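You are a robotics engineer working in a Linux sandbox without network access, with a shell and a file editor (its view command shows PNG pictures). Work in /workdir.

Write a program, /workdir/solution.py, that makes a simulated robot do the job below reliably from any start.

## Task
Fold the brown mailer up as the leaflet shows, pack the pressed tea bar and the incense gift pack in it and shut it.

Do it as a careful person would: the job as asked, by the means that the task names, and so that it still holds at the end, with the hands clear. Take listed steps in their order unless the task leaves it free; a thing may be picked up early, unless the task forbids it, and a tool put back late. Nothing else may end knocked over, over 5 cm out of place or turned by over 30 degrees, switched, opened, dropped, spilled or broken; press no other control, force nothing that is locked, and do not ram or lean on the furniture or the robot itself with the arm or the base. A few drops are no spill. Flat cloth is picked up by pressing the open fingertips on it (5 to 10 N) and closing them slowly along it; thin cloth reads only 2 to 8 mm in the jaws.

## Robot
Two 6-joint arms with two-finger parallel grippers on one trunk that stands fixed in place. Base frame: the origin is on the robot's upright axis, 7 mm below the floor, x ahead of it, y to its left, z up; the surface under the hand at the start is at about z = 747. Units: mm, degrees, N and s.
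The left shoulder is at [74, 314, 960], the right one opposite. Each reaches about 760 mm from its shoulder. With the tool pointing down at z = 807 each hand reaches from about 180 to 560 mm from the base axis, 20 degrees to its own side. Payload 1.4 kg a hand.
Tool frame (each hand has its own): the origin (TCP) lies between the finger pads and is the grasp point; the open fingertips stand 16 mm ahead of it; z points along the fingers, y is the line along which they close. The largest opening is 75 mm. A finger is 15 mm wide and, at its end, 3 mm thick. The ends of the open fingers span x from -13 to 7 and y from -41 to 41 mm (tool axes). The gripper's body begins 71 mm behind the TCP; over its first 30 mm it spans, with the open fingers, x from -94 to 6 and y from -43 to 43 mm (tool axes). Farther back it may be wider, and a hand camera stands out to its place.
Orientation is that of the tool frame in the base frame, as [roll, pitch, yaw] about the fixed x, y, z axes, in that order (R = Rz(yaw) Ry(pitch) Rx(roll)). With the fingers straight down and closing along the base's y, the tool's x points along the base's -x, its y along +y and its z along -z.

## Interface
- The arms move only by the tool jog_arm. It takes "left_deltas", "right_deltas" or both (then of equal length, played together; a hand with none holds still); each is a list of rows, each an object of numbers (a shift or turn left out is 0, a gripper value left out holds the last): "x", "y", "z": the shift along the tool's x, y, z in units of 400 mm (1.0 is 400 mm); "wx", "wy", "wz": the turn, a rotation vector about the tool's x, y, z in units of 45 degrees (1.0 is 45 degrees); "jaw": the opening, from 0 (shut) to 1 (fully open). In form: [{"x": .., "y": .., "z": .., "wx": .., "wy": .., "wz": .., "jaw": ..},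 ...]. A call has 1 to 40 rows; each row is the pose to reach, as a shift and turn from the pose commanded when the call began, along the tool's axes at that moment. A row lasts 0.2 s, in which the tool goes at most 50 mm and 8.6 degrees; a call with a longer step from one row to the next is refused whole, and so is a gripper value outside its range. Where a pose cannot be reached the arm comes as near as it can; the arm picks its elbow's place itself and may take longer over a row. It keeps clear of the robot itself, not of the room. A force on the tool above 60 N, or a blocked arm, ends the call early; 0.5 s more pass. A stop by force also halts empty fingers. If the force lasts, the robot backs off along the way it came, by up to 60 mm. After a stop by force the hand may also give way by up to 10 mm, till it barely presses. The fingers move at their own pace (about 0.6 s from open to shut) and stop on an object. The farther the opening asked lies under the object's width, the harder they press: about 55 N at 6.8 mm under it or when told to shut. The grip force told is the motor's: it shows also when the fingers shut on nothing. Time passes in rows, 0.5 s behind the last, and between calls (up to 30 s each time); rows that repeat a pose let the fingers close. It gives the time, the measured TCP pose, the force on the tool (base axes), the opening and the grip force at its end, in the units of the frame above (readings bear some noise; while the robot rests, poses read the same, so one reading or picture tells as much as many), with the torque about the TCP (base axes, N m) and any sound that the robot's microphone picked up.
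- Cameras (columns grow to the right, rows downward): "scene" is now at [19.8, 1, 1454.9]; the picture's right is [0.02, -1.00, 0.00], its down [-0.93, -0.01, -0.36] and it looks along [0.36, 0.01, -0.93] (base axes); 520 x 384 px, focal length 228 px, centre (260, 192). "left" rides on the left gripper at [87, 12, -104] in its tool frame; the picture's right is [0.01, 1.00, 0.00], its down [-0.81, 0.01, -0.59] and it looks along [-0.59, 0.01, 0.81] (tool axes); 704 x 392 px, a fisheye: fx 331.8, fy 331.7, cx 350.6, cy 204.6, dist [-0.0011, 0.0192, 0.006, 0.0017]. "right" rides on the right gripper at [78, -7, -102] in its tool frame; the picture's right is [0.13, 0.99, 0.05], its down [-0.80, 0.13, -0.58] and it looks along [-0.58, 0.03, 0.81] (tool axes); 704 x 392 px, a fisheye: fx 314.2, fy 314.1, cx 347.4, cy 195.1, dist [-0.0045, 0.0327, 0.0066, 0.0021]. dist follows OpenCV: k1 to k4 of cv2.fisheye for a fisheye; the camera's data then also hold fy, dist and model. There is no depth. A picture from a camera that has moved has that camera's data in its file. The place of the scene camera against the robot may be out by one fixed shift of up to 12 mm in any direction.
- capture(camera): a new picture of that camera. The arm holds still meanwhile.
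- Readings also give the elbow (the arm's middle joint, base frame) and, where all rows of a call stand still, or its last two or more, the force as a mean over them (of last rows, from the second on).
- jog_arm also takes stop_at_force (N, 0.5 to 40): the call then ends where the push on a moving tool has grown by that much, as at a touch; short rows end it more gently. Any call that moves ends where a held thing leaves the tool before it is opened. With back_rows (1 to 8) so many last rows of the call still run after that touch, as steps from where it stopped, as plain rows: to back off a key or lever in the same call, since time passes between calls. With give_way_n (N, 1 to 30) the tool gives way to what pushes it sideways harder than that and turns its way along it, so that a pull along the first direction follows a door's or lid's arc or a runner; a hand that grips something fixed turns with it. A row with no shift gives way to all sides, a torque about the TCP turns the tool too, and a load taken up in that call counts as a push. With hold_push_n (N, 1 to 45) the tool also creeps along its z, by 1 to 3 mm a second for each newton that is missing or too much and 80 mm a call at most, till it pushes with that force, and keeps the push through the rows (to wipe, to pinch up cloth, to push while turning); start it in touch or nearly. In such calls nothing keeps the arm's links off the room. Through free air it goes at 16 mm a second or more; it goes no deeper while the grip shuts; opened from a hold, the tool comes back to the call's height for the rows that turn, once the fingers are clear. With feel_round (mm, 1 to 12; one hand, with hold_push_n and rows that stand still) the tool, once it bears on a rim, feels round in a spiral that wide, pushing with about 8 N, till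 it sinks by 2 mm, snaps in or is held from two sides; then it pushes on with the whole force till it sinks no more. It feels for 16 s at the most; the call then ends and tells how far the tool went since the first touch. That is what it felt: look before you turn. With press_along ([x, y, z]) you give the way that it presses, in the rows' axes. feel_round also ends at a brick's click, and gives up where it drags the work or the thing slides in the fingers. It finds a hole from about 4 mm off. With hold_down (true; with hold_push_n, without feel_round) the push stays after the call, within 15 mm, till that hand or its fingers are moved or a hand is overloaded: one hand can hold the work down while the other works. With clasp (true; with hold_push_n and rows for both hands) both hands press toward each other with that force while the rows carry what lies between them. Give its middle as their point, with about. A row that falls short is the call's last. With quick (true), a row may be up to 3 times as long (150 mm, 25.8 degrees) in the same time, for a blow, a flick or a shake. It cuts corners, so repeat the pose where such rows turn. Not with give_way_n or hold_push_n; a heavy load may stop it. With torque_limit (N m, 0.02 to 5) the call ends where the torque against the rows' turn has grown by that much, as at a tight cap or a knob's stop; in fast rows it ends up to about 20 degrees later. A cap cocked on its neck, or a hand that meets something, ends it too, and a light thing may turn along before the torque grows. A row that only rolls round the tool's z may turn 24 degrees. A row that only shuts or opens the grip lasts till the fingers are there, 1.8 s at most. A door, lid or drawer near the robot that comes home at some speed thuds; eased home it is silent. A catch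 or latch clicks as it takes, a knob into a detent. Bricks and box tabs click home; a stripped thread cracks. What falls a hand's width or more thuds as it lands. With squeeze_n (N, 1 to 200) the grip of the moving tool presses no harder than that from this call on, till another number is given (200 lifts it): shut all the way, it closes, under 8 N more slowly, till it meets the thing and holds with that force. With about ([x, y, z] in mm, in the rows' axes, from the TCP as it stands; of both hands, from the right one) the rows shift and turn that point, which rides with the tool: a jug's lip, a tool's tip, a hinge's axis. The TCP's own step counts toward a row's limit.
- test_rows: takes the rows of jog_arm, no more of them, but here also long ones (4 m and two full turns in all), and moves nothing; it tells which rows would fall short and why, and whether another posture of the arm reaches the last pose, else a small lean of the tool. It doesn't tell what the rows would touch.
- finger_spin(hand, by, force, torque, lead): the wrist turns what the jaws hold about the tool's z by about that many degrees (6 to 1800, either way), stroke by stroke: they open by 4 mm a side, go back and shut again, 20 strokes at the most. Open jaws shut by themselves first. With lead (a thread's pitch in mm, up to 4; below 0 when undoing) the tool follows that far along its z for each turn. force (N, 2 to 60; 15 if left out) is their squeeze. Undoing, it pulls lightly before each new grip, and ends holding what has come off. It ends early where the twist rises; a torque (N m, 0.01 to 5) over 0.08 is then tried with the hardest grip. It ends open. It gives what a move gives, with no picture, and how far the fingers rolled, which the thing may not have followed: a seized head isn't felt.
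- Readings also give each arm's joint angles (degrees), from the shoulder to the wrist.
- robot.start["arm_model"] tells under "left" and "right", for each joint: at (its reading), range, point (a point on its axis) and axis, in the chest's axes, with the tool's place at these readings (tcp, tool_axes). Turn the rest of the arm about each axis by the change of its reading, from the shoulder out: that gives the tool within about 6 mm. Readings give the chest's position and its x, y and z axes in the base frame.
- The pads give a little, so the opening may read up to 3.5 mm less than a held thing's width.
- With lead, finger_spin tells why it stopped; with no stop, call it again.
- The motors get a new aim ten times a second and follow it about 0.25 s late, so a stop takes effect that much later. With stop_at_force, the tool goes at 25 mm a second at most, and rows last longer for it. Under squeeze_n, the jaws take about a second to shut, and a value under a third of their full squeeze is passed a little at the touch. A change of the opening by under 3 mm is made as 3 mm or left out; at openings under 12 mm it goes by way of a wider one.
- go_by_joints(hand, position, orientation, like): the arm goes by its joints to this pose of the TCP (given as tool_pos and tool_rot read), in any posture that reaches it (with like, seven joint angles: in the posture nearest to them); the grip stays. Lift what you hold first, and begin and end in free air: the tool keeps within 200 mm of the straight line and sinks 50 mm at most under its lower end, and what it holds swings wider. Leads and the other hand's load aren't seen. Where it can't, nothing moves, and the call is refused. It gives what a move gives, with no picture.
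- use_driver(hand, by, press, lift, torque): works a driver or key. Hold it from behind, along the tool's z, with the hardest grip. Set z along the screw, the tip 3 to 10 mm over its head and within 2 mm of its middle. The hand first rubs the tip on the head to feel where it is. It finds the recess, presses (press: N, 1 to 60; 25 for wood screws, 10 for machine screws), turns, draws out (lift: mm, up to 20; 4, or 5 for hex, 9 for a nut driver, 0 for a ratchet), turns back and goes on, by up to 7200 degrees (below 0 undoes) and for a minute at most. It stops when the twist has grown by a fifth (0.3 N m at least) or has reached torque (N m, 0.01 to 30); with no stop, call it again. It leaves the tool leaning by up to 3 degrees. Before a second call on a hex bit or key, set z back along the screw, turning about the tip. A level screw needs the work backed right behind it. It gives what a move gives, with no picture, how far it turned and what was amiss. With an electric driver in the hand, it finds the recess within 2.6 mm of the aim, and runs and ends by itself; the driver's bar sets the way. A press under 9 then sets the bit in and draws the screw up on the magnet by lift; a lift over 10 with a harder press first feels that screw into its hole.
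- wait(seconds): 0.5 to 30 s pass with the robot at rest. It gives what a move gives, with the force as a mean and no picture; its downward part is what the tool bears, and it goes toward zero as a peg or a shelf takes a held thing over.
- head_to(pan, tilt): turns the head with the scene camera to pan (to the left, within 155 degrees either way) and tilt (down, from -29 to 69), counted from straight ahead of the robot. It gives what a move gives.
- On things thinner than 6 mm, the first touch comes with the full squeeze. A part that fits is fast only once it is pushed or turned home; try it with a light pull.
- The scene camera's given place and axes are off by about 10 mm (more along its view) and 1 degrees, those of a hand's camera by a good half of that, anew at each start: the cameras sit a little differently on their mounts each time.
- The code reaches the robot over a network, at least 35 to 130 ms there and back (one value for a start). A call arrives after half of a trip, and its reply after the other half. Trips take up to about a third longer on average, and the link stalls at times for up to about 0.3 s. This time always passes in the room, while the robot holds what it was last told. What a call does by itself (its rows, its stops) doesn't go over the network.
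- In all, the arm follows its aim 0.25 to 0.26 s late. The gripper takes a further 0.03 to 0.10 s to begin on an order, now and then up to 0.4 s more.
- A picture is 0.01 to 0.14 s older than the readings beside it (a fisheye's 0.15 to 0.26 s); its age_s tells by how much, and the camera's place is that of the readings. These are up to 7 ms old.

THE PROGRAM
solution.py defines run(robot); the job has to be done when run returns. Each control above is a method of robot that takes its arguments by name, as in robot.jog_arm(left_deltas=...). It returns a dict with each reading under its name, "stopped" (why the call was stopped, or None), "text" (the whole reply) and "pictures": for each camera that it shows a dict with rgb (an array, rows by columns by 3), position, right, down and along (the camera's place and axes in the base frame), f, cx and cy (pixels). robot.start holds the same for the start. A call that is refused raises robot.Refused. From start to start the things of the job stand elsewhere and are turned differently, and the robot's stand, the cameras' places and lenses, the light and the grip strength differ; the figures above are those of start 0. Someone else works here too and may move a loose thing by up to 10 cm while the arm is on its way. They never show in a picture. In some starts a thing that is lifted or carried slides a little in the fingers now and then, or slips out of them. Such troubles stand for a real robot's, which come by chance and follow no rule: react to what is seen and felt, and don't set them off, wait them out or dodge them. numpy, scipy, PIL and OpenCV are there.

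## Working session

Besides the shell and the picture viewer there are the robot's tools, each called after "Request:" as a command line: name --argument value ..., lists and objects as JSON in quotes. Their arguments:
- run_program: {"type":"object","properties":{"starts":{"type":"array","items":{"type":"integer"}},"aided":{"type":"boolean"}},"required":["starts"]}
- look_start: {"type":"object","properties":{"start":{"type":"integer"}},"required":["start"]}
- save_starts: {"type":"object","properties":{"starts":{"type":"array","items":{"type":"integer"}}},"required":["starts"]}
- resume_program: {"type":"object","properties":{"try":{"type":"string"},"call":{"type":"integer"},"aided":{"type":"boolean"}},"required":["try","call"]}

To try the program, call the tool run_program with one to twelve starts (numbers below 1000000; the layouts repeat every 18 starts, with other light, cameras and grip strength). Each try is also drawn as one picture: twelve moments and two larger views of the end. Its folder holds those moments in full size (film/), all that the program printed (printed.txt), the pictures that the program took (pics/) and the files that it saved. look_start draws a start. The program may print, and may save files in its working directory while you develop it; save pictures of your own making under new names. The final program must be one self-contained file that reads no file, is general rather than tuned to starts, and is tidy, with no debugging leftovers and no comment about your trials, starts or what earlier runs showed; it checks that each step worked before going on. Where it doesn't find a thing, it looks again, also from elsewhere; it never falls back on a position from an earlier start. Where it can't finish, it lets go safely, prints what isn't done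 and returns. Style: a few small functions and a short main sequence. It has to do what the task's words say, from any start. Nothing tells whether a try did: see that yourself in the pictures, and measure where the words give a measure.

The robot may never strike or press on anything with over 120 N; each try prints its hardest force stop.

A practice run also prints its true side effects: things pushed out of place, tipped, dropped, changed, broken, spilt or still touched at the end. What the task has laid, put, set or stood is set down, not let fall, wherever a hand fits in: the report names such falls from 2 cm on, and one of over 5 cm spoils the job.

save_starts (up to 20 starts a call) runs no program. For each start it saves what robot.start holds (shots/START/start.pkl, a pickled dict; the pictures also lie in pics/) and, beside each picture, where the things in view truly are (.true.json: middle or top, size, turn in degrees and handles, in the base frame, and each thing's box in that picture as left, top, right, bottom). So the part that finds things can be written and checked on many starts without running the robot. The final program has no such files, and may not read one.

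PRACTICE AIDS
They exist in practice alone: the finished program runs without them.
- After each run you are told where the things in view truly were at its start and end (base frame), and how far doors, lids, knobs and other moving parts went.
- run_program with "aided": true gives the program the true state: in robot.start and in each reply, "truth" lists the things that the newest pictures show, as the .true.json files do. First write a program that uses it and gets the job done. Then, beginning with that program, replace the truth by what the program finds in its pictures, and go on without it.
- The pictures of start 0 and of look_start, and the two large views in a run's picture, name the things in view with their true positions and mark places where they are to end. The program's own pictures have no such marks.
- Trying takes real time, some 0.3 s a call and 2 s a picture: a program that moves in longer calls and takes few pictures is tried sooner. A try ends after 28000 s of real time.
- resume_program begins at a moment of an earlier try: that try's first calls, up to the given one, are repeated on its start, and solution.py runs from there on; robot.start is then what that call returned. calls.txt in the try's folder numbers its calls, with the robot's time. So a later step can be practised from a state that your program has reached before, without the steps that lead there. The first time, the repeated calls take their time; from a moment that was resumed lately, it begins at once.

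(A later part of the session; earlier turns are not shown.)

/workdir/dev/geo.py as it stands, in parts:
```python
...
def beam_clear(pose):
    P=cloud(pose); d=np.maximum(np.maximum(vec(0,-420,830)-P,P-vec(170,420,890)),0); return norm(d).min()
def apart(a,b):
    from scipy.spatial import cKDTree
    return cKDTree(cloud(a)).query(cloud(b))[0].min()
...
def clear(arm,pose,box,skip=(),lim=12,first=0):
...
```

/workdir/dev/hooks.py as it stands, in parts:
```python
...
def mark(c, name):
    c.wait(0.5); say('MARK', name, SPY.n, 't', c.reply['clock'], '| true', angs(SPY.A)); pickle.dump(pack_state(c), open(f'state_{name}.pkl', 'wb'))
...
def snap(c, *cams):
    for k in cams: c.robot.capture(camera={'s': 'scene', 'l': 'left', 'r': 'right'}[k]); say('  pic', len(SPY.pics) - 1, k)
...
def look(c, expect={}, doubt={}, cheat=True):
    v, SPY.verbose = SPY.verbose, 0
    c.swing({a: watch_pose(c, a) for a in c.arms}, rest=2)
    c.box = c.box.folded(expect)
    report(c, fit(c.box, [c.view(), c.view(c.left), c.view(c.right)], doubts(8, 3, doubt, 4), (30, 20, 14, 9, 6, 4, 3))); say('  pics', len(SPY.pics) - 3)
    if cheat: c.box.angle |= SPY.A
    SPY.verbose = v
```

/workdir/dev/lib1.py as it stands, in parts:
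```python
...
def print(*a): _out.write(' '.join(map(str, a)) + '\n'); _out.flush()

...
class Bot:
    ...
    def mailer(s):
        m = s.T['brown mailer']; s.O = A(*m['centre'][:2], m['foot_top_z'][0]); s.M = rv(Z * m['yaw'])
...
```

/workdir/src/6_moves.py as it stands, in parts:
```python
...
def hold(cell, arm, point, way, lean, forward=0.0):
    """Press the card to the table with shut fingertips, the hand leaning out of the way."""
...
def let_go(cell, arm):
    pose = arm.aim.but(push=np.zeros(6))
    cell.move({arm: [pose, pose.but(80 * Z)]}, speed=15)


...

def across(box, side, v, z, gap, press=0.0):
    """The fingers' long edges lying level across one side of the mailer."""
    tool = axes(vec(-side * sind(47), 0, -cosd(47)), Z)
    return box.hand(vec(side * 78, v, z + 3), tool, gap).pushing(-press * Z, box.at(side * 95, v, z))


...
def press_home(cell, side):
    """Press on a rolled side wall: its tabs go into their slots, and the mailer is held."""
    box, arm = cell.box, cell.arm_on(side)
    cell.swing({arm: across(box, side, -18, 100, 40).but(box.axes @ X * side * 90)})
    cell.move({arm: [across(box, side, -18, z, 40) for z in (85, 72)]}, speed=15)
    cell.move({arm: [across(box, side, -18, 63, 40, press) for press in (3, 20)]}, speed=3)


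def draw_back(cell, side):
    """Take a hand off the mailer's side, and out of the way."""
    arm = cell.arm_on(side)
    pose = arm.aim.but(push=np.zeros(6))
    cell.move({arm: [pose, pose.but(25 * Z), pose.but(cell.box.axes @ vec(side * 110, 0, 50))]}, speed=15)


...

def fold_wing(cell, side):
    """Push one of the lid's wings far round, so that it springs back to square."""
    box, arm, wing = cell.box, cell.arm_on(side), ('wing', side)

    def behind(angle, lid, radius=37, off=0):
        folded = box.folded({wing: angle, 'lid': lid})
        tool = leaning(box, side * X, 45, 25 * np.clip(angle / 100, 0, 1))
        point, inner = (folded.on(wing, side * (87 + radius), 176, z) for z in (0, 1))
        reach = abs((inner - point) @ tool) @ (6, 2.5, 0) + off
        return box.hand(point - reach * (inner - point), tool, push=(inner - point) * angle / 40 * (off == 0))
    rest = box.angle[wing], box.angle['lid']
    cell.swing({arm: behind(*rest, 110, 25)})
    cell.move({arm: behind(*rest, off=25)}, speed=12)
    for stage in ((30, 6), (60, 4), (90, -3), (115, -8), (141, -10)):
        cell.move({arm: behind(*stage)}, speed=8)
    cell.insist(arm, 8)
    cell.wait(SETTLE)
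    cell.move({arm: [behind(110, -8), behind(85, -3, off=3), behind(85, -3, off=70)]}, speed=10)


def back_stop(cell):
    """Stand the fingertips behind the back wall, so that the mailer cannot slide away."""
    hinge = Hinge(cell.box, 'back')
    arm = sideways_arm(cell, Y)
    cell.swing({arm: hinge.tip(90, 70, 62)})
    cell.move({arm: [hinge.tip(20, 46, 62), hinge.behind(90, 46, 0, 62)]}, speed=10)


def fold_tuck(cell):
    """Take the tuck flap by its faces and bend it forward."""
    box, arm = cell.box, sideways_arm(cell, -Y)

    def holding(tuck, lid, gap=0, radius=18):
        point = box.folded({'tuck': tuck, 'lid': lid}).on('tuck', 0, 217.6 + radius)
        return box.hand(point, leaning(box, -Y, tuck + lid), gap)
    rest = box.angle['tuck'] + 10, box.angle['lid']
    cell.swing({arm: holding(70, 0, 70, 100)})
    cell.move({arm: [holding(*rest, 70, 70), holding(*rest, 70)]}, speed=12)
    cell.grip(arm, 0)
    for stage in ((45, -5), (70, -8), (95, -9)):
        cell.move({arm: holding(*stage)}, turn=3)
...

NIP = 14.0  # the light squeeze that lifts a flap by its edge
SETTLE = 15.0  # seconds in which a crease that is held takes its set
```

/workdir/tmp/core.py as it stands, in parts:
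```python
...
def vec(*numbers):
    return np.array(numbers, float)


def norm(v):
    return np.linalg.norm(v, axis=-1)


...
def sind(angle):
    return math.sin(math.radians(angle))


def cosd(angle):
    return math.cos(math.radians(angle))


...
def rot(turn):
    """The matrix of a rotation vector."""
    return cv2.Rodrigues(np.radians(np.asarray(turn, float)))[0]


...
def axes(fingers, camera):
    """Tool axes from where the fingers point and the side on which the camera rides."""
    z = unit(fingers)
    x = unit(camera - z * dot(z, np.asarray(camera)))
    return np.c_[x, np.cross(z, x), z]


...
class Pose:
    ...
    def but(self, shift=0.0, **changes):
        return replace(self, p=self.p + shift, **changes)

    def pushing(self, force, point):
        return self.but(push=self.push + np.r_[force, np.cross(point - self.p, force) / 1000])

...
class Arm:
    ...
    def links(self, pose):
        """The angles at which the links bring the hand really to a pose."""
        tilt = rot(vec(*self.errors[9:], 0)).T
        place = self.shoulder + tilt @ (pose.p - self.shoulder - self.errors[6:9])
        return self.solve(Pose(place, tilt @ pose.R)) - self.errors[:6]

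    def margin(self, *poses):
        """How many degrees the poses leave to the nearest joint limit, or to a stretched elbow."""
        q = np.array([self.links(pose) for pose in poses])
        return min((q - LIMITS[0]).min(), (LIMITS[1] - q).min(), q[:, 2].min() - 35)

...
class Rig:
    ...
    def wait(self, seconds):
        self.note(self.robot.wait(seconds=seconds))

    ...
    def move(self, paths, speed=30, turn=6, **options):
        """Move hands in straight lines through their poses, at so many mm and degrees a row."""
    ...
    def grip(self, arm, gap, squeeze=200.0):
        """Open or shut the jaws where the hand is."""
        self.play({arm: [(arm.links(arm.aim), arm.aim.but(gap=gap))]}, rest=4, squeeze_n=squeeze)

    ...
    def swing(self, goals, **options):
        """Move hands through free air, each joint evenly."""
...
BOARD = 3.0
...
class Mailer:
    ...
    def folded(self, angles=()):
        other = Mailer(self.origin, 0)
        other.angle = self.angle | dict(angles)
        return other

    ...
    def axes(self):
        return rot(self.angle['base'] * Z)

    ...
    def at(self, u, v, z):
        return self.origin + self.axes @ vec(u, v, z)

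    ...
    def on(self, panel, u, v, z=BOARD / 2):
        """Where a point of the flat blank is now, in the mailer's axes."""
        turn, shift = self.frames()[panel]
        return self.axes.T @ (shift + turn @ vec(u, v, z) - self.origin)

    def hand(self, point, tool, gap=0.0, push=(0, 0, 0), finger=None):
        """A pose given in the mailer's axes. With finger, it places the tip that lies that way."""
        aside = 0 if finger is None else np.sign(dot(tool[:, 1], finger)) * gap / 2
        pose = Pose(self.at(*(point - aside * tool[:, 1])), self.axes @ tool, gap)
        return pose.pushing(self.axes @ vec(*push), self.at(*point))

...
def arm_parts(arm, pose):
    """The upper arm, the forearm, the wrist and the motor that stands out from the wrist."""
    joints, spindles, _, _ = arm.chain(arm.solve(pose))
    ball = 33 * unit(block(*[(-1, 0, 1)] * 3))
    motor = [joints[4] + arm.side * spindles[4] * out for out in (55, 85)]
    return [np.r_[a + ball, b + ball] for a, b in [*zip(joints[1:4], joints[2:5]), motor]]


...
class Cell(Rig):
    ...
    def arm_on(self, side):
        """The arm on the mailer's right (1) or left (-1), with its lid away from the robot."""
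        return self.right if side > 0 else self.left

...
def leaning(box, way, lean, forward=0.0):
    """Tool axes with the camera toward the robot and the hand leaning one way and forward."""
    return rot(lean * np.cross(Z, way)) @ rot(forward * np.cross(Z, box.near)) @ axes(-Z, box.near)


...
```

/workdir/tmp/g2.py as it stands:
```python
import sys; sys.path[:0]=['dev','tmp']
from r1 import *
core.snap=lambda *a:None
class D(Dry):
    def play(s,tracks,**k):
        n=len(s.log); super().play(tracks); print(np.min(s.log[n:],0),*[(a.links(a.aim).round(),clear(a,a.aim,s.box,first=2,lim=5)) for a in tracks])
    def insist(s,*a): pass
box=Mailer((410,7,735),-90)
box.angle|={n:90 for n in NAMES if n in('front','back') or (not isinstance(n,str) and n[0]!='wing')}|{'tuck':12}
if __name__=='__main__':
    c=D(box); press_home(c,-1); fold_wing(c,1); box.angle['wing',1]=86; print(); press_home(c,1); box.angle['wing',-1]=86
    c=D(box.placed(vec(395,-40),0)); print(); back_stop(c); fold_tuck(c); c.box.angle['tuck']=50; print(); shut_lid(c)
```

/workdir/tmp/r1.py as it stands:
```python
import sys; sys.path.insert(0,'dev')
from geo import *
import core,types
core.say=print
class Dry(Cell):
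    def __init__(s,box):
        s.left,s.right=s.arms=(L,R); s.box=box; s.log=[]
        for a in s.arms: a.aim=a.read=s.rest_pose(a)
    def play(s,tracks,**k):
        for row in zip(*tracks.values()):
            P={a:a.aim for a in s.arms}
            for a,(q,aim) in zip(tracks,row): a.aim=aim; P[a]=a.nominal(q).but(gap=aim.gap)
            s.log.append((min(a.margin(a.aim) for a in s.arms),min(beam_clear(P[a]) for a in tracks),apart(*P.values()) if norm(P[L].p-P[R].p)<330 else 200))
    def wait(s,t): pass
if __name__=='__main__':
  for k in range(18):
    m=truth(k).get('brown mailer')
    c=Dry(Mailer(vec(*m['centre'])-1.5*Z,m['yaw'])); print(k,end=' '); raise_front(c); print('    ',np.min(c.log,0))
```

```bash
cd /workdir && ./o 110
```

```text
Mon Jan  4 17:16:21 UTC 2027
/workdir/runs/042_start17
  pic 0 l
293 r[168.5 -19.4 100.6] F[-1  0  0] g40.1/0 | Li=2 Lt=2 Rt=91 Lo=3 Ro=90 Ri=89 Lfe=90 Lbe=87 F=90 M(416, -1, 738, -92, 2)
294 r[ 79.  -19.4  72.7] F[1 0 1] g40.1/0 | B=91 M(416, -1, 737, -92, 1)
295 r[ 81.5 -24.   57.6] F[ 1 -1 22] g40.1/0 | Rt=92 Lo=5 M(416, -1, 736, -92, 1)
  pic 1 s
311 l[-168.2  -17.2  102.4] F[0 1 0] g40.3/0 | Lt=77 Lo=90 Lfe=90 Li=102 Lbe=90 M(416, -1, 735, -92, 0)
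312 l[-78.7 -20.6  73. ] F[0 0 2] g40.3/0 | 
313 l[-80.  -24.7  59.3] F[ 0  0 21] g40.3/0 | Lt=91 Li=90 heard: click, click
  fit 758 origin [408.8  -2.5 730.7] err [-7.2 -1.5] 0.5 | yaw=-91 F=90 B=91 Tk=12 Rfe=90 Rbe=90 Ro=90 Rt=91 Ri=89 Lfe=88 Lbe=88 Lo=89 Lt=88 Li=88 | true F=90 B=91 Tk=12 Rfe=90 Rbe=90 Ro=90 Rt=91 Ri=88 Lfe=90 Lbe=90 Lo=90 Lt=90 Li=90
  pics 2
MARK tray 320 t 786.1 | true F=90 B=91 Tk=12 Rfe=90 Rbe=90 Ro=90 Rt=91 Ri=88 Lfe=90 Lbe=90 Lo=90 Lt=90 Li=90
324 r[197.1  84.3 122.8] F[-1 -5 -1] g0.0/44 | Lo=90 Rt=91 Tk=12
325 r[124.   84.  121.2] F[0 3 0] g0.0/45 | 
326 r[123.6  41.2 123.8] F[1 5 0] g0.0/44 | Rw=12 Lid=9
327 r[110.7  34.2 130.2] F[1 6 1] g0.0/44 | Rw=13 Lid=15 M(416, -2, 735, -92, 0)
328 r[ 98.1  36.7 133.7] F[5 3 1] g0.0/45 | Rw=16
329 r[ 73.3  46.1 140.3] F[3 1 1] g0.0/45 | Rw=6 M(416, -1, 735, -92, 0)
330 r[ 62.4  59.8 141.3] F[ 3 -1  1] g0.0/45 | Rw=3 Lid=9
331 r[ 57.1  19.7 119.6] F[1 3 5] g0.0/44 | Rw=5 Lw=-16 Lid=32
332 r[ 59.   34.6 122.4] F[ 0 -1  2] g0.0/44 | Lw=-10 Lid=28
333 r[ 60.7  41.  126. ] F[ 0 -1  0] g0.0/45 | Lw=-4 Lid=24
334 r[ 61.   41.1 126.4] F[-1  1  0] g0.0/44 | Lid=23
335 | 
336 r[163.8  25.8 124.5] F[-1 -1  0] g0.0/45 | Rw=2 Lid=12
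341 l[-197.2   83.3  122.8] F[ 1 -6  0] g0.0/45 | Ro=90 Lo=90 M(417, -1, 735, -92, 0)
342 l[-124.2   84.   122.1] F[ 0  4 -1] g0.0/44 | 
343 l[-122.2   36.3  123.4] F[-1  4  0] g0.0/45 | Lw=6 Lid=18
344 l[-110.7   28.2  127.5] F[-2  3  0] g0.0/44 | Lw=9 Rw=-1 Lid=22 M(416, -1, 735, -92, 0)
345 l[-91.8  29.2 132. ] F[-2  4  1] g0.0/45 | Lw=8 Rw=-2 Lid=23
346 l[-69.1  35.9 137.5] F[-1 -1  1] g0.0/45 | Lw=2 Rw=0 Lid=21
347 l[-58.4  52.3 137.4] F[-2 -2  2] g0.0/44 | Lid=14
348 l[-57.7  30.1 125.1] F[-3  2  7] g0.0/45 | Lw=4 Rw=-8 Lid=27
349 l[-58.2  34.  126.3] F[-1  1  6] g0.0/44 | 
350 l[-60.6  35.1 126.2] F[ 0 -1  6] g0.0/45 | 
351 l[-66.7  42.5 122.5] F[1 1 2] g0.0/44 | Rw=-4 Lid=24
352 | 
353 l[-164.4   24.4  123.8] F[ 1 -2  1] g0.0/44 | Lw=0 Rw=-1 Lid=12
  fit 669 origin [408.9  -2.3 730.7] err [-8.1 -1.3] 0.5 | yaw=-92 F=90 B=95 Lid=5 Tk=16 Rfe=90 Rbe=90 Ro=89 Rt=91 Ri=88 Rw=85 Lfe=90 Lbe=90 Lo=89 Lt=90 Li=90 Lw=87 | true F=90 B=91 Lid=12 Tk=12 Rfe=90 Rbe=90 Ro=90 Rt=91 Ri=88 Lfe=90 Lbe=90 Lo=90 Lt=90 Li=89
  pics 5
MARK wings 359 t 886.9 | true F=90 B=91 Lid=12 Tk=12 Rfe=90 Rbe=90 Ro=90 Rt=91 Ri=88 Lfe=90 Lbe=90 Lo=90 Lt=90 Li=89
  fit 41 origin [ 351.9 -101.6  730.7] err [44.9  3.4] 24.6 | yaw=-25 F=90 B=93 Lid=8 Tk=12 Rfe=90 Rbe=90 Ro=92 Rt=91 Ri=88 Lfe=90 Lbe=90 Lo=88 Lt=90 Li=89 Lw=-10 | true F=89 B=91 Lid=42 Tk=-25 Rfe=90 Rbe=90 Ro=90 Rt=92 Ri=87 Rw=-4 Lfe=90 Lbe=90 Lo=90 Lt=93 Li=86 Lw=-6
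  pics 8
  fit 216 origin [358.1 -95.8 730.7] err [ 38.1 -50.8] 1.6 | yaw=-46 F=89 B=79 Lid=32 Tk=-28 Rfe=90 Rbe=90 Ro=89 Rt=92 Ri=87 Rw=-4 Lfe=90 Lbe=90 Lo=90 Lt=93 Li=86 Lw=-6 | true F=89 B=89 Lid=16 Tk=-24 Rfe=90 Rbe=90 Ro=90 Rt=92 Ri=87 Rw=-5 Lfe=90 Lbe=90 Lo=90 Lt=93 Li=86 Lw=-6
  pics 11
383 r[ 41.3 -21.3  18.8] F[-2 -3  0] g1.9/58 | Ri=87 Ro=89 Rt=92 B=89 Lid=16 Rw=-5 Li=86 Lt=93 Tk=-24 Lw=-6 M(335, -85, 736, -1, 1) the right forearm leant on something, up to 5 N
  fit 439 origin [375.9 -86.2 730.7] err [40.9 -1.2] -1.2 | F=89 B=89 Lid=15 Tk=-24 Rfe=90 Rbe=90 Ro=90 Rt=92 Ri=87 Lfe=90 Lbe=90 Lo=89 Lt=93 Li=86 Lw=-6 | true F=90 B=89 Lid=16 Tk=-24 Rfe=90 Rbe=90 Ro=90 Rt=92 Ri=87 Rw=-5 Lfe=90 Lbe=90 Lo=90 Lt=93 Li=86 Lw=-6
  pics 14
  fit 673 origin [353.1 -85.4 730.7] err [-5.9 -1.4] -0.1 | F=89 B=88 Lid=18 Tk=-25 Rfe=90 Rbe=90 Ro=90 Rt=92 Ri=87 Rw=-4 Lfe=89 Lbe=90 Lo=89 Lt=93 Li=86 Lw=-7 | true F=90 B=89 Lid=16 Tk=-24 Rfe=90 Rbe=90 Ro=90 Rt=92 Ri=87 Rw=-5 Lfe=90 Lbe=90 Lo=90 Lt=93 Li=86 Lw=-6
  pics 17
  fit 708 origin [394.7 -85.5 730.7] err [-8.3 -0.5] -0.1 | F=89 B=88 Lid=18 Tk=-25 Rfe=90 Rbe=90 Ro=88 Rt=92 Ri=87 Rw=-5 Lfe=90 Lbe=90 Lo=90 Lt=93 Li=86 Lw=-6 | true F=90 B=90 Lid=16 Tk=-24 Rfe=90 Rbe=90 Ro=90 Rt=92 Ri=87 Rw=-5 Lfe=90 Lbe=90 Lo=90 Lt=93 Li=86 Lw=-6
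  pics 20
MARK last 409 t 1009.4 | true F=90 B=90 Lid=16 Tk=-24 Rfe=90 Rbe=90 Ro=90 Rt=92 Ri=87 Rw=-5 Lfe=90 Lbe=90 Lo=90 Lt=93 Li=86 Lw=-6
410 l[  1.1 143.8  70.8] F[-2  1  1] g0.0/45 | B=90 Lid=16 Rw=-5 Lw=-6 Tk=-24 Lt=93 Ri=87 Li=86 Ro=90 M(403, -85, 735, 0, 0)
411 l[ 0.9 57.2 47.5] F[-2  1  2] g0.0/44 | 
412 r[  0.1 -39.  199. ] F[-2  1  0] g70.1/0 | 
413 r[ -0.1  24.6 176.9] F[3 1 1] g70.1/0 | 
414 r[ -0.4  23.3 177.6] F[2 1 0] g1.9/58 | Tk=-16 Lid=17
415 r[  0.3  44.9 177.7] F[2 0 1] g2.2/58 | Tk=36 Lid=12 M(404, -91, 744, -1, 10)
416 r[  1.7  49.7 170.6] F[ 1 -1  2] g2.2/58 | Tk=63 M(405, -94, 749, -1, 15)
417 r[  1.2  50.3 163.2] F[ 0 -2  1] g2.2/59 | Tk=89 Lid=14 M(406, -95, 752, -1, 17)
418 | 
419 r[ -0.  -10.9 208.6] F[ 1  1 -2] g49.9/0 | Tk=45 M(402, -116, 739, 3, 4)
  pic 23 s
421 | Rt=92
  pic 24 r
422 | M(403, -116, 739, 3, 4)
MARK tuck 422 t 1053.2 | true F=90 B=90 Lid=14 Tk=45 Rfe=90 Rbe=90 Ro=90 Rt=92 Ri=87 Rw=-5 Lfe=90 Lbe=90 Lo=90 Lt=93 Li=86 Lw=-6
423 r[  0.7  45.8 218.8] F[-2 -2 -1] g70.1/0 | Lid=15 Tk=44 M(401, -122, 735, 4, 0)
424 r[ -1.   30.5 191. ] F[2 2 1] g70.1/0 | 
425 r[ -2.9  19.4 167.4] F[1 1 4] g70.1/0 | Lid=24 M(402, -122, 737, 4, 3)
426 r[ -3.2  21.9 147.6] F[-1 -2  6] g70.1/1 | Lid=63 Rw=-6 Lw=-9 M(401, -116, 759, 4, 27)
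427 r[ -4.   26.2 137.7] F[-2 -2  8] g70.1/0 | Lid=79 Rw=-19 Lw=-20 M(401, -109, 769, 4, 39)
428 r[ -1.6  18.6 121. ] F[0 0 1] g70.1/0 | Lid=54 Lw=-7 Rw=-7 M(401, -93, 735, -3, 0)
429 r[  2.2  24.5 108.4] F[2 1 1] g70.1/0 | B=90 Lid=58
430 r[ 5.2 25.9 99.8] F[0 0 2] g70.1/0 | Lid=64 Lw=-10 Rw=-8
431 r[ 9.2 26.5 92.5] F[-1  1  4] g69.8/0 | Lid=70 Rw=-13 Lw=-14
  pic 25 s
  pic 26 r
434 r[ 13.8 -16.3  85.2] F[1 2 3] g69.8/0 | Lid=76 Rw=-18 Lw=-18
435 r[ 13.8 -31.2  82.9] F[1 2 4] g69.8/0 | Lid=79 Rw=-20 Lw=-20
436 r[ 13.7 -54.3  81.5] F[0 2 4] g69.8/0 | Lid=80 Rw=-21 Lw=-22
437 r[ 12.4 -55.7  73.1] F[-3  2 12] g69.6/0 | Lid=86 Tk=43 Rw=-26 Lw=-25
438 r[ 11.8 -55.7  71.8] F[-1  3 17] g69.4/0 | B=91 Tk=41
439 | F=91 Rw=-27 Lw=-26
440 r[  2.4 -66.7 137.8] F[ 0  1 -2] g70.1/0 | Lid=53 Tk=42 Lw=-12 Rw=-13
  pic 27 s
442 | M(396, -187, 735, -7, 0)
  pic 28 r
443 | 
  pic 29 r
END 444 | true F=91 B=91 Lid=53 Tk=42 Rfe=90 Rbe=90 Ro=90 Rt=92 Ri=87 Rw=-13 Lfe=90 Lbe=90 Lo=90 Lt=93 Li=86 Lw=-12
```

```bash
cd /workdir
cat > tmp/g3.py <<'E'
import sys; sys.path[:0]=['dev','tmp']
from g2 import *
box.angle|={('wing',1):86,('wing',-1):86}
H=box.hand(vec(-95,-10,62),leaning(box,-X,48,0))
print('holder',L.links(H),clear(L,H,box))
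for cam in (1,-1):
  for lam in (0,15,30,47):
    print('cam',cam,'lam',lam)
    for T,Ld in ((12,0),(45,5),(75,5),(90,5),(100,5)):
        b=box.folded({'tuck':T,'lid':Ld}); p=box.hand(b.on('tuck',30,217.6+18),rot((T+Ld)*X)@rot(lam*Y)@axes(-Z,cam*X))
        A=np.vstack(arm_parts(R,p)[1:]); bd=norm(np.maximum(np.maximum(vec(0,-420,830)-A,A-vec(170,420,890)),0)).min()
        print('  ',T,R.links(p).round(),'m%.0f beam%.0f/%.0f apart%.0f'%(R.margin(p),beam_clear(p),bd,apart(p,H)),clear(R,p,b,first=2,lim=5))
E
python3 tmp/g3.py
```

```text
holder [  9.2  40.1 106.1  23.7  42.8  13.7] f+/front earL:5 f+/outerL:-2 f+/topL:-2 f+/innerL:2 f-/front earL:5 f-/outerL:2 f-/topL:1 f-/innerL:2
cam 1 lam 0
   12 [ 42.  50.  44.  77.  98. -49.] m9 beam249/213 apart116 
   45 [ 53.  25. 105.  15. 128. -49.] m50 beam157/158 apart83 
   75 [ 58.  36. 126. -54. 147. -74.] m31 beam44/53 apart69 
   90 [ 59.  55. 124. -98. 148. -98.] m-10 beam42/14 apart57 
   100 [  58.   67.  115. -119.  145. -112.] m-31 beam41/28 apart45 
cam 1 lam 15
   12 [ 37.  36.  68.  57.  85. -54.] m31 beam248/251 apart146 
   45 [ 49.  16. 120.  -3. 113. -58.] m55 beam154/158 apart115 
   75 [ 55.  32. 138. -68. 129. -80.] m20 beam34/42 apart100 
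   90 [  55.   52.  135. -103.  130.  -95.] m-15 beam29/5 apart85 
   100 [  54.   64.  128. -120.  127. -105.] m-32 beam29/14 apart71 
cam 1 lam 30
   12 [ 32.  28.  83.  43.  71. -57.] m45 beam246/270 apart152 
   45 [ 43.  10. 130. -17.  95. -64.] m45 beam151/158 apart146 
   75 [ 48.  31. 146. -78. 108. -82.] m10 beam37/37 apart132 
   90 [  49.   50.  143. -108.  108.  -94.] m-20 beam33/6 apart113 
   100 [  48.   62.  137. -123.  106. -102.] m-35 beam33/12 apart100 
cam 1 lam 47
   12 [ 25.  23.  97.  27.  53. -58.] m51 beam245/280 apart153 
   45 [ 34.  10. 137. -30.  71. -68.] m38 beam151/152 apart151 
   75 [ 38.  31. 151. -85.  81. -84.] m3 beam56/41 apart149 
   90 [  38.   49.  147. -110.   81.  -93.] m-22 beam56/20 apart144 
   100 [  38.   60.  142. -122.   80.  -99.] m-34 beam55/26 apart133 body/wingR:5
cam -1 lam 0
   12 [ 33.  34.  73.  64.  96. 122.] m-4 beam249/259 apart131 
   45 [ 44.  12. 124.   4. 122. 122.] m-4 beam157/158 apart101 
   75 [ 50.  29. 145. -69. 139. 102.] m16 beam44/44 apart79 
   90 [  50.   51.  141. -111.  140.   84.] m-23 beam42/5 apart75 
   100 [  49.   65.  133. -131.  137.   73.] m-43 beam41/17 apart64 
cam -1 lam 15
   12 [ 27.  27.  87.  48.  82. 117.] m1 beam245/272 apart151 
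   45 [ 36.   9. 133. -12. 103. 113.] m5 beam157/160 apart138 
   75 [ 41.  30. 150. -79. 115.  97.] m9 beam52/42 apart116 
   90 [  41.   50.  146. -112.  116.   86.] m-24 beam52/15 apart111 
   100 [  41.   63.  140. -128.  114.   79.] m-40 beam51/21 apart97 
cam -1 lam 30
   12 [ 22.  25.  97.  35.  67. 113.] m5 beam245/275 apart152 
   45 [ 28.  12. 137. -25.  83. 108.] m10 beam157/155 apart150 
   75 [ 31.  32. 150. -83.  91.  95.] m5 beam75/53 apart148 
   90 [  31.   49.  147. -110.   91.   87.] m-22 beam77/36 apart143 
   100 [  31.   60.  142. -124.   90.   82.] m-36 beam75/41 apart128 
cam -1 lam 47
   12 [ 17.  28. 105.  20.  49. 112.] m6 beam245/265 apart153 
   45 [ 20.  20. 135. -35.  60. 105.] m13 beam164/151 apart151 
   75 [ 22.  36. 144. -83.  64.  94.] m5 beam90/85 apart149 
   90 [  22.   48.  142. -104.   65.   88.] m-16 beam88/74 apart149 
   100 [  22.   56.  138. -115.   64.   84.] m-27 beam89/78 apart148 body/wingR:5
```

```bash
cd /workdir && python3 - <<'E'
s=open('/workdir/src/6_moves.py').read()
a=s.index('def fold_wing'); b=s.index("NIP = 14.0")
s=s[:a]+'''def fold_wing(cell, side):
    """Push a wing round with one finger, and pinch it toward the lid, which the other finger backs."""
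    box, arm, wing = cell.box, cell.arm_on(side), ('wing', side)

    def behind(angle, lid, height, radius=37, off=0):
        point, inner = (box.folded({wing: angle, 'lid': lid}).on(wing, side * (87 + radius), 113 + height, z - off)
                        for z in (0, 1))
        push = (inner - point) * (1, angle < 90, 1) * (1 + angle / 50) * (off == 0)
        point = point + vec(4 * side, 3 * (angle < 90), 0)
        return box.hand(point, level_tool(side), max(57 - point[1], 20), push, finger=-Y)
    rest = box.angle[wing], box.angle['lid']
    cell.swing({arm: behind(*rest, 42, 110, 25)})
    cell.move({arm: behind(*rest, 42, off=25)}, speed=12)
    for stage in ((25, 12, 42), (50, 12, 44), (75, 8, 50), (100, 2, 58), (120, 0, 60), (142, 0, 60)):
        cell.move({arm: behind(*stage)}, speed=6)
    cell.wait(SETTLE)
    snap(cell, 's', arm.name[0])  #DEV
    cell.move({arm: [behind(110, 0, 60), behind(85, 0, 60, off=3), behind(85, 0, 60, off=70)]}, speed=10)


def fold_tuck(cell):
    """Take the tuck flap by its faces and bend it forward."""
    box, arm = cell.box, cell.right

    def holding(tuck, lid, gap=0, radius=18):
        point = box.folded({'tuck': tuck, 'lid': lid}).on('tuck', 20, 217.6 + radius)
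        return box.hand(point, rot((tuck + lid) * X) @ rot(12 * Y) @ axes(-Z, X), gap)
    rest = box.angle['tuck'] + 15, box.angle['lid']
    cell.swing({arm: holding(70, 0, 70, 90)})
    cell.move({arm: [holding(*rest, 70, 70), holding(*rest, 70)]}, speed=12)
    cell.grip(arm, 0)
    for stage in ((50, -5), (75, -10), (98, -14)):
        cell.move({arm: holding(*stage)}, turn=3)
    cell.wait(SETTLE)
    cell.move({arm: [holding(60, -3), holding(60, -3, 50, 20), holding(60, -3, 50, 80)]}, speed=12, turn=4)


def shut_lid(cell):
    """Steer the tuck flap in behind the front wall with one finger; the other brings the lid down."""
    box, arm = cell.box, cell.right

    def fork(v, z, push=np.zeros(3), finger=-1):
        pose = box.hand(vec(15, v, z + 4.6), level_tool(1), 75, finger=finger * Y)
        return pose.pushing(box.axes @ push, box.at(40, v, z))

    def steering(tuck, lid, radius, force=0.0, off=0.0):
        folded = box.folded({'tuck': tuck, 'lid': lid})
        point, inner = (folded.on('tuck', 0, 217.6 + radius, z - off) for z in (0, 1))
        return fork(*point[1:], force * (inner - point))
    tuck, lid = box.angle['tuck'], box.angle['lid']
    above = steering(tuck, lid, 42, off=30)
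    cell.swing({arm: above.but(box.axes @ vec(110, -20, 20))})
    cell.move({arm: above}, speed=15)
    for stage in ((tuck, lid, 40), (tuck + 8, 25, 40, 1), (78, 30, 40, 2.5), (95, 33, 39, 4.5), (113, 37, 38, 5.5),
                  (113, 50, 36, 5.5), (111, 58, 35, 5.5), (110, 64, 33, 6)):
        cell.move({arm: steering(*stage)}, speed=5)
    snap(cell, 's', 'r')  #DEV
    for v, z in ((-50, 69), (-62, 66), (-111, 64)):
        cell.move({arm: fork(v, z)}, speed=5)
    for press in (4, 10):
        cell.move({arm: fork(-36, 62, -press * Z, 1)}, speed=5)
    cell.wait(SETTLE)
    let_go(cell, arm)


'''+s[b:]
s=s.replace('''def across(box, side, v, z, gap, press=0.0):
    """The fingers' long edges lying level across one side of the mailer."""
    tool = axes(vec(-side * sind(47), 0, -cosd(47)), Z)
    return box.hand(vec(side * 78, v, z + 3), tool, gap).pushing(-press * Z, box.at(side * 95, v, z))
''','''def level_tool(side):
    """Tool axes, from one side of the mailer, in which the fingers' long edges lie level."""
    return axes(vec(-side * sind(47), 0, -cosd(47)), Z)


def across(box, side, v, z, gap, press=0.0):
    pose = box.hand(vec(side * 78, v, z + 3), level_tool(side), gap)
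    return pose.pushing(-press * Z, box.at(side * 95, v, z))
''')
open('/workdir/src/6_moves.py','w').write(s)
E
cat > dev/t14.py <<'E'
def trial(c):
    for side in (1,-1):
        press_home(c,-side)
        SPY.verbose=1
        fold_wing(c,side)
        SPY.verbose=0
        draw_back(c,-side)
        assert SPY.A['wing',side]>60
    look(c,{('wing',1):85,('wing',-1):85},{})
    mark(c,'wings')
    SPY.verbose=1
    hold(c,c.left,vec(-95.5,-5,62),-X,48)
    fold_tuck(c); snap(c,'s','l')
    c.box.angle|=SPY.A
    mark(c,'tuck')
    shut_lid(c); snap(c,'s','l'); c.wait(20); snap(c,'r')
E
./mk t14 042 tray
python3 - <<'E'
s=open('/workdir/tmp/g2.py').read()
s=s[:s.index("if __name__")]+'''if __name__=='__main__':
    c=D(box); press_home(c,-1); fold_wing(c,1); box.angle['wing',1]=box.angle['wing',-1]=86
    c=D(box); print(); hold(c,c.left,vec(-95.5,-5,62),-X,48); fold_tuck(c); c.box.angle['tuck']=55; print(); shut_lid(c)
'''
open('/workdir/tmp/g2.py','w').write(s)
E
python3 tmp/g2.py | sed 's/array//' | awk -F'[][ ]+' '{if ($2<12 || $3<40 || $4<60 || $0 ~ /\//) print NR, $0}'
```

```text
resume 042_start17 320
11 [ 11.2 236.2 143.4] (([ 12.,  38., 102.,  28.,  44., 107.]), '')
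13 
24 
26 [  4.1 247.5 154.2] (([ 17.,  36.,  80.,  46.,  46., 114.]), '')
27 [  3.3 238.9 143.1] (([ 17.,  35.,  89.,  38.,  46., 115.]), '')
28 [  0.2 184.  135.1] (([ 20.,  27., 109.,  24.,  47., 118.]), '')
29 [ -0.3 177.2 133.5] (([ 20.,  28., 112.,  19.,  47., 118.]), 'body/tuck:-1')
30 [ -0.2 177.9 127.3] (([ 20.,  31., 112.,  17.,  47., 118.]), 'body/lid:5 body/tuck:-11 body/wingR:4')
31 [ -0.  181.2 119.8] (([ 20.,  34., 112.,  15.,  47., 118.]), 'body/lid:-1 body/tuck:-13 body/wingR:-4')
32 [ -0.4 175.9 113.9] (([ 20.,  35., 115.,  10.,  47., 118.]), 'body/tuck:-1 body/wingR:-13 cam/tuck:-6')
33 [ -0.7 171.1 111.4] (([ 20.,  36., 116.,   7.,  47., 119.]), 'body/wingR:-18 cam/tuck:-7')
34 [ -0.8 169.  109.1] (([ 21.,  37., 117.,   5.,  47., 119.]), 'body/wingR:-18 cam/tuck:-6 cam/wingR:2')
35 [ -1.2 164.  107.2] (([ 21.,  37., 119.,   3.,  47., 119.]), 'body/wingR:-19 cam/tuck:-1 cam/wingR:0')
36 [ -2.1 152.  104.9] (([ 22.,  36., 122.,   0.,  47., 120.]), 'body/wingR:-18 cam/wingR:5')
37 [ -6.3 103.  104.2] (([ 25.,  31., 135., -10.,  48., 124.]), '')
38 [ -6.3 103.  106.1] (([ 25.,  32., 135., -11.,  48., 124.]), '')
39 [ -6.3 103.  106.1] (([ 25.,  32., 135., -11.,  48., 124.]), '')
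40 [ -6.3 103.  106.1] (([ 25.,  16., 131.,   9.,  48., 124.]), '')
```

```bash
cd /workdir && python3 - <<'E'
s=open('/workdir/src/6_moves.py').read()
s=s.replace('''        pose = box.hand(vec(15, v, z + 4.6), level_tool(1), 75, finger=finger * Y)
        return pose.pushing(box.axes @ push, box.at(40, v, z))
''','''        tool = rot(max(z - 100, 0) / 7 * X) @ rot(22 * Y) @ axes(-Z, X)
        return box.hand(vec(5, v, z + 2), tool, 75, push, finger * Y)
''').replace("above.but(box.axes @ vec(110, -20, 20))","above.but(box.axes @ vec(0, -50, 10))")
open('/workdir/src/6_moves.py','w').write(s)
E
./mk t14 042 tray; python3 tmp/g2.py | sed 's/array//' | awk -F'[][ ]+' '{if ($2<12 || $3<40 || $4<60) print NR, $0}'
```

```text
resume 042_start17 320
11 [ 11.2 236.2 143.4] (([ 12.,  38., 102.,  28.,  44., 107.]), '')
13 
24 
```

Request:
resume_program --try "042_start17" --call 320 --aided true

```text
start 17: the program ran to its end; ended at 987 s after 75 calls; force stops 0; side effects: gift mailer lid is still touched; gift mailer left roll is still touched; picture: runs/043_start17/film.png
truly, at the start (base frame, mm): brown mailer middle [395.0, 37.0, 735.0], turned -88.0 degrees; pressed tea bar middle [402.0, 321.0, 743.0], turned -76.0 degrees; brown mailer inside top [399.0, 37.0, 736.0], turned -88.0 degrees; incense gift pack middle [464.0, -356.0, 742.0], turned -45.0 degrees; brown mailer right inner wall middle [402.0, -156.0, 735.0], turned to 0.0 degrees (shut 90.0, open 0.0); brown mailer left outer wall middle [391.0, 165.0, 735.0], turned to -0.0 degrees (shut 90.0, open 0.0); brown mailer right wall top middle [401.0, -124.0, 735.0], turned to 0.0 degrees (shut 90.0, open 0.0); brown mailer left wall top middle [390.0, 198.0, 735.0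], turned to 0.0 degrees (shut 90.0, open 0.0); brown mailer left front ear middle [309.0, 153.0, 735.0], turned to -0.0 degrees (shut 90.0, open 0.0); brown mailer right outer wall middle [400.0, -91.0, 735.0], turned to -0.0 degrees (shut 90.0, open 0.0); brown mailer left inner wall middle [388.0, 230.0, 735.0], turned to 0.0 degrees (shut 90.0, open 0.0); brown mailer right front ear middle [317.0, -84.0, 735.0], turned to -0.0 degrees (shut 90.0, open 0.0); brown mailer left back ear middle [473.0, 158.0, 735.0], turned to 0.0 degrees (shut 90.0, open 0.0); brown mailer right back ear middle [482.0, -79.0, 735.0], turned to 0.0 degrees (shut 90.0, open 0.0); brown mailer front wall middle [312.0, 34.0, 735.0], turned to 0.0 degrees (shut 90.0, open 0.0); brown mailer back wall middle [479.0, 40.0, 735.0], turned to -0.0 degrees (shut 90.0, open 0.0)
truly, at the end (base frame, mm): brown mailer middle [373.0, 7.0, 735.0], turned -113.0 degrees; pressed tea bar middle [402.0, 321.0, 743.0], turned -76.0 degrees; brown mailer inside top [377.0, 6.0, 737.0], turned -113.0 degrees; incense gift pack middle [464.0, -356.0, 742.0], turned -45.0 degrees; brown mailer left wall top middle [410.0, 96.0, 794.0], turned to 95.0 degrees (shut 90.0, open 0.0); brown mailer tuck flap middle [366.0, 12.0, 901.0], turned to 49.5 degrees (shut 90.0, open 0.0); brown mailer left lid wing middle [421.0, 85.0, 836.0], turned to 85.0 degrees (shut 90.0, open 0.0); brown mailer left outer wall middle [412.0, 98.0, 765.0], turned to 89.6 degrees (shut 90.0, open 0.0); brown mailer left inner wall middle [409.0, 92.0, 764.0], turned to 84.3 degrees (shut 90.0, open 0.0); brown mailer left front ear middle [382.0, 107.0, 763.0], turned to 89.5 degrees (shut 90.0, open 0.0); brown mailer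 lid middle [405.0, -5.0, 844.0], turned to 19.1 degrees (shut 90.0, open 0.0); brown mailer right lid wing middle [352.0, -79.0, 837.0], turned to 86.3 degrees (shut 90.0, open 0.0); brown mailer right wall top middle [337.0, -80.0, 795.0], turned to 91.3 degrees (shut 90.0, open 0.0); brown mailer front wall middle [324.0, 28.0, 765.0], turned to 89.8 degrees (shut 90.0, open 0.0); brown mailer back wall middle [423.0, -13.0, 765.0], turned to 91.3 degrees (shut 90.0, open 0.0); brown mailer right inner wall middle [338.0, -77.0, 766.0], turned to 88.1 degrees (shut 90.0, open 0.0)
truly, parts that move: brown mailer right inner wall turns from 90 (shut) to 0 (open) degrees: 0 at the start, 0 to 88.6 on the way, 88.1 at the end; brown mailer left outer wall turns from 90 (shut) to 0 (open) degrees: -0 at the start, -0 to 90.4 on the way, 89.6 at the end; brown mailer right wall top turns from 90 (shut) to 0 (open) degrees: 0 at the start, 0 to 92.4 on the way, 91.3 at the end; brown mailer left wall top turns from 90 (shut) to 0 (open) degrees: 0 at the start, -0.3 to 98 on the way, 95 at the end; brown mailer left front ear turns from 90 (shut) to 0 (open) degrees: -0 at the start, -0 to 90.2 on the way, 89.5 at the end; brown mailer right outer wall turns from 90 (shut) to 0 (open) degrees: -0 at the start, -0 to 90.4 on the way, 89.5 at the end; brown mailer left inner wall turns from 90 (shut) to 0 (open) degrees: 0 at the start, 0 to 108.1 on the way, 84.3 at the end; brown mailer right front ear turns from 90 (shut) to 0 (open) degrees: -0 at the start, -0 to 90 on the way, 89.5 at the end
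```

```bash
cd /workdir && ./o 110
```

```text
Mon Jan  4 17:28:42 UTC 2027
/workdir/runs/043_start17
325 r[202.3  93.3 103.3] F[-2 -3  0] g19.7/0 | Lt=91 Lfe=90 Li=90 Lo=90 Lbe=90 F=90 B=91 Rt=91 Tk=12 M(416, -1, 735, -92, 0)
326 r[127.9  91.8 100.5] F[1 3 0] g19.7/0 | Ro=90
327 r[125.   49.2  98. ] F[ 2  4 -1] g22.6/0 | Rw=15 Ri=88 Lid=6 M(415, -2, 735, -93, 0)
328 r[118.9  40.7  96.2] F[ 3  2 -1] g36.5/0 | Rw=42 M(413, -3, 735, -94, 0)
329 r[101.3  35.1 103.2] F[2 3 0] g43.2/0 | Rw=81 Lid=3
330 r[ 82.4  32.7 115.2] F[ 3  1 -1] g43.4/1 | Rw=110 Lid=-1
331 r[ 69.7  34.8 118.2] F[ 1  0 -2] g37.4/0 | Rw=128 Lid=-2
332 r[ 58.3  39.  120.6] F[ 1 -3  1] g28.6/0 | Rw=145
333 | B=89 M(413, -3, 735, -93, 0)
  pic 0 s
  pic 1 r
336 r[165.6  40.8 119.5] F[ 0 -1 -1] g33.6/0 | Rw=86
341 l[-201.7   91.6  103.2] F[ 1 -4  2] g19.9/0 | Ro=90 Lt=90 Lo=90 M(415, -1, 735, -93, 0)
342 l[-128.1   91.2  100.6] F[-1  2  0] g19.9/0 | 
343 l[-125.1   50.3   98. ] F[ 0  5 -1] g22.8/0 | Lw=20 Lid=7 B=91
344 l[-116.9   41.1   96.1] F[-3  4 -1] g36.7/0 | Lw=48 M(414, 0, 735, -92, 0)
345 l[-101.2   33.7  102. ] F[-2  2  0] g43.7/0 | Lw=80 Lid=2 M(414, 0, 735, -93, 0)
346 l[-82.8  31.3 114.7] F[-1  2 -2] g43.9/1 | Lw=106 Lid=-0
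347 l[-70.9  37.  120.5] F[-3 -1 -1] g37.0/0 | Lw=124 Lid=-1 B=90
348 l[-60.6  41.2 122.1] F[-2 -2  2] g28.3/0 | Lw=143
349 | 
  pic 2 s
351 | Rfe=90 Rbe=90
  pic 3 l
352 l[-165.8   40.2  118.7] F[ 0 -2  1] g33.4/0 | Lw=85 Lid=0
  fit 730 origin [409.3  -1.  730.7] err [-7.7 -1. ] 0.1 | yaw=-91 F=90 B=91 Tk=11 Rfe=90 Rbe=90 Ro=89 Rt=91 Ri=88 Rw=85 Lfe=90 Lbe=90 Lo=88 Lt=90 Li=90 Lw=85 | true F=90 B=90 Tk=12 Rfe=90 Rbe=90 Ro=90 Rt=91 Ri=88 Rw=86 Lfe=90 Lbe=90 Lo=90 Lt=90 Li=89 Lw=85
  pics 4
MARK wings 358 t 882.2 | true F=90 B=90 Tk=12 Rfe=90 Rbe=90 Ro=90 Rt=91 Ri=88 Rw=86 Lfe=90 Lbe=90 Lo=90 Lt=90 Li=89 Lw=85
359 l[-96.1  -5.5 140.7] F[ 0 -3  0] g0.0/44 | Ro=90 M(417, 0, 735, -91, 0)
360 l[-93.5  -7.1  63.3] F[-1 -2  2] g0.0/44 | 
361 l[-97.   -7.7  56.7] F[ 2  1 20] g0.0/44 | Lt=95 Li=86
362 r[ 22.5 -31.3 193.5] F[-1  0  1] g69.6/0 | 
363 r[ 20.6  44.7 179. ] F[0 0 2] g69.6/0 | 
364 r[ 20.4  43.4 177.3] F[ 0 -1  2] g1.9/58 | Tk=24 Lid=2
365 r[ 22.1  45.4 175.7] F[-2  0  2] g2.2/58 | Tk=44 Lid=1 B=89
366 r[ 22.1  53.6 169.3] F[ 0 -3  2] g2.2/59 | Tk=70 Lid=-3 B=88
367 r[ 22.2  58.7 163.3] F[ 2 -3  2] g2.2/58 | Tk=92 Lid=-5 B=87
368 | 
369 r[ 20.6  -6.8 208.2] F[-1  1  0] g50.4/0 | Tk=54 B=89 Lid=-0
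  pic 7 s
  pic 8 l
372 | 
MARK tuck 372 t 924.4 | true F=90 B=89 Tk=54 Rfe=90 Rbe=90 Ro=90 Rt=91 Ri=88 Rw=86 Lfe=90 Lbe=90 Lo=90 Lt=95 Li=85 Lw=85
373 r[  4.7  28.1 237.1] F[ 2 -4 -2] g74.9/0 | M(417, 1, 735, -91, 0)
374 r[  5.4  78.4 227.4] F[ 3 -5 -3] g74.9/0 | 
375 r[  5.1  62.7 200.9] F[-1  2  0] g74.9/0 | Tk=55 Lid=1
376 r[  3.   16.  172.3] F[-1  1  2] g74.9/0 | Tk=75 Lid=15 B=91
377 r[  3.8   7.3 147.2] F[ 2 -2  3] g74.9/0 | Tk=91 Lid=22
378 r[  3.9  17.8 134.3] F[ 0 -2  4] g74.9/0 | Tk=113 Lid=21
379 r[  6.9  39.  116.4] F[ 2 -4  0] g74.9/0 | Lid=6 Tk=59
380 r[  5.   36.7 104. ] F[1 0 2] g74.9/0 | Tk=69 B=91
381 r[ 5.1 33.1 94.7] F[3 0 3] g74.9/0 | Lid=7 Tk=78
382 r[ 5.2 37.6 94.4] F[1 0 5] g74.9/0 | Tk=81
  pic 9 s
  pic 10 r
385 r[ 4.9 -0.3 87.3] F[-2  4  5] g74.9/0 | Lid=21 Tk=66 B=91
386 r[ 2.6  2.  86.3] F[1 3 6] g74.9/0 | Lid=24 Tk=65
387 r[  0.6 -27.6  85. ] F[1 6 2] g74.9/0 | Lid=27 Li=84 Tk=60 M(393, 5, 735, -103, 0)
388 r[  1.1 -29.7  82.8] F[ 1  5 10] g74.9/0 | 
389 r[  0.4 -29.9  81.3] F[ 1  5 13] g74.9/0 | 
390 | Lid=28
391 r[  8.3 -61.7 145.2] F[ 1  1 -2] g74.9/0 | Tk=50 Lid=19 M(374, 7, 736, -113, 0)
  pic 11 s
  pic 12 l
394 | M(373, 7, 735, -113, 0)
  pic 13 r
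END 395 | true F=90 B=91 Lid=19 Tk=50 Rfe=90 Rbe=90 Ro=90 Rt=91 Ri=88 Rw=86 Lfe=90 Lbe=90 Lo=90 Lt=95 Li=84 Lw=85
```

```bash
cd /workdir
python3 - <<'E'
s=open('/workdir/src/6_moves.py').read()
a=s.index('def shut_lid'); b=s.index("NIP = 14.0")
s=s[:a]+'''def shut_lid(cell):
    """Steer the tuck flap in behind the front wall with one finger; the other brings the lid down."""
    box, arm = cell.box, cell.right

    def fork(v, z, gap=75, push=np.zeros(3), finger=-1):
        tool = rot(max(z - 150, 0) / 4 * X) @ rot(22 * Y) @ axes(-Z, X)
        return box.hand(vec(0, v, z + 2), tool, gap, push, finger * Y)

    def steering(tuck, lid, force=0.0, off=0.0):
        folded = box.folded({'tuck': tuck, 'lid': lid})
        point, inner = (folded.on('tuck', 0, 217.6 + 34, z - off) for z in (0, 1))
        behind = 54 - ((point[2] - 60.5) * sind(lid) - BOARD / 2) / cosd(lid)
        return fork(*point[1:], np.clip(behind - point[1], 38, 75), force * (inner - point))
    tuck, lid = box.angle['tuck'], box.angle['lid']
    above = steering(tuck, lid, off=30)
    cell.swing({arm: above.but(box.axes @ vec(0, -50, 10))})
    cell.move({arm: above}, speed=15)
    for stage in ((tuck, lid), (75, 16, 1.5), (92, 21, 3), (110, 22, 4.5), (113, 32, 4.5), (113, 42, 4.5),
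                  (113, 52, 5), (112, 59, 5), (111, 64, 5.5)):
        cell.move({arm: steering(*stage)}, speed=5)
    snap(cell, 's', 'r')  #DEV
    for v, z in ((-48, 68), (-62, 66), (-111, 64)):
        cell.move({arm: fork(v, z)}, speed=5)
    for press in (4, 10):
        cell.move({arm: fork(-36, 62, 75, -press * Z, 1)}, speed=5)
    cell.wait(SETTLE)
    let_go(cell, arm)


'''+s[b:]
open('/workdir/src/6_moves.py','w').write(s)
E
cat > dev/t15.py <<'E'
def trial(c):
    SPY.verbose=1
    shut_lid(c); snap(c,'s','l'); draw_back(c,-1); c.wait(30); snap(c,'r')
E
./mk t15 043 tuck; python3 tmp/g2.py | sed 's/array//' | awk -F'[][ ]+' '{if ($2<12 || $3<40 || $4<60) print NR, $0}'
```

```text
resume 043_start17 372
11 [ 11.2 236.2 143.4] (([ 12.,  38., 102.,  28.,  44., 107.]), '')
13 
24 
```

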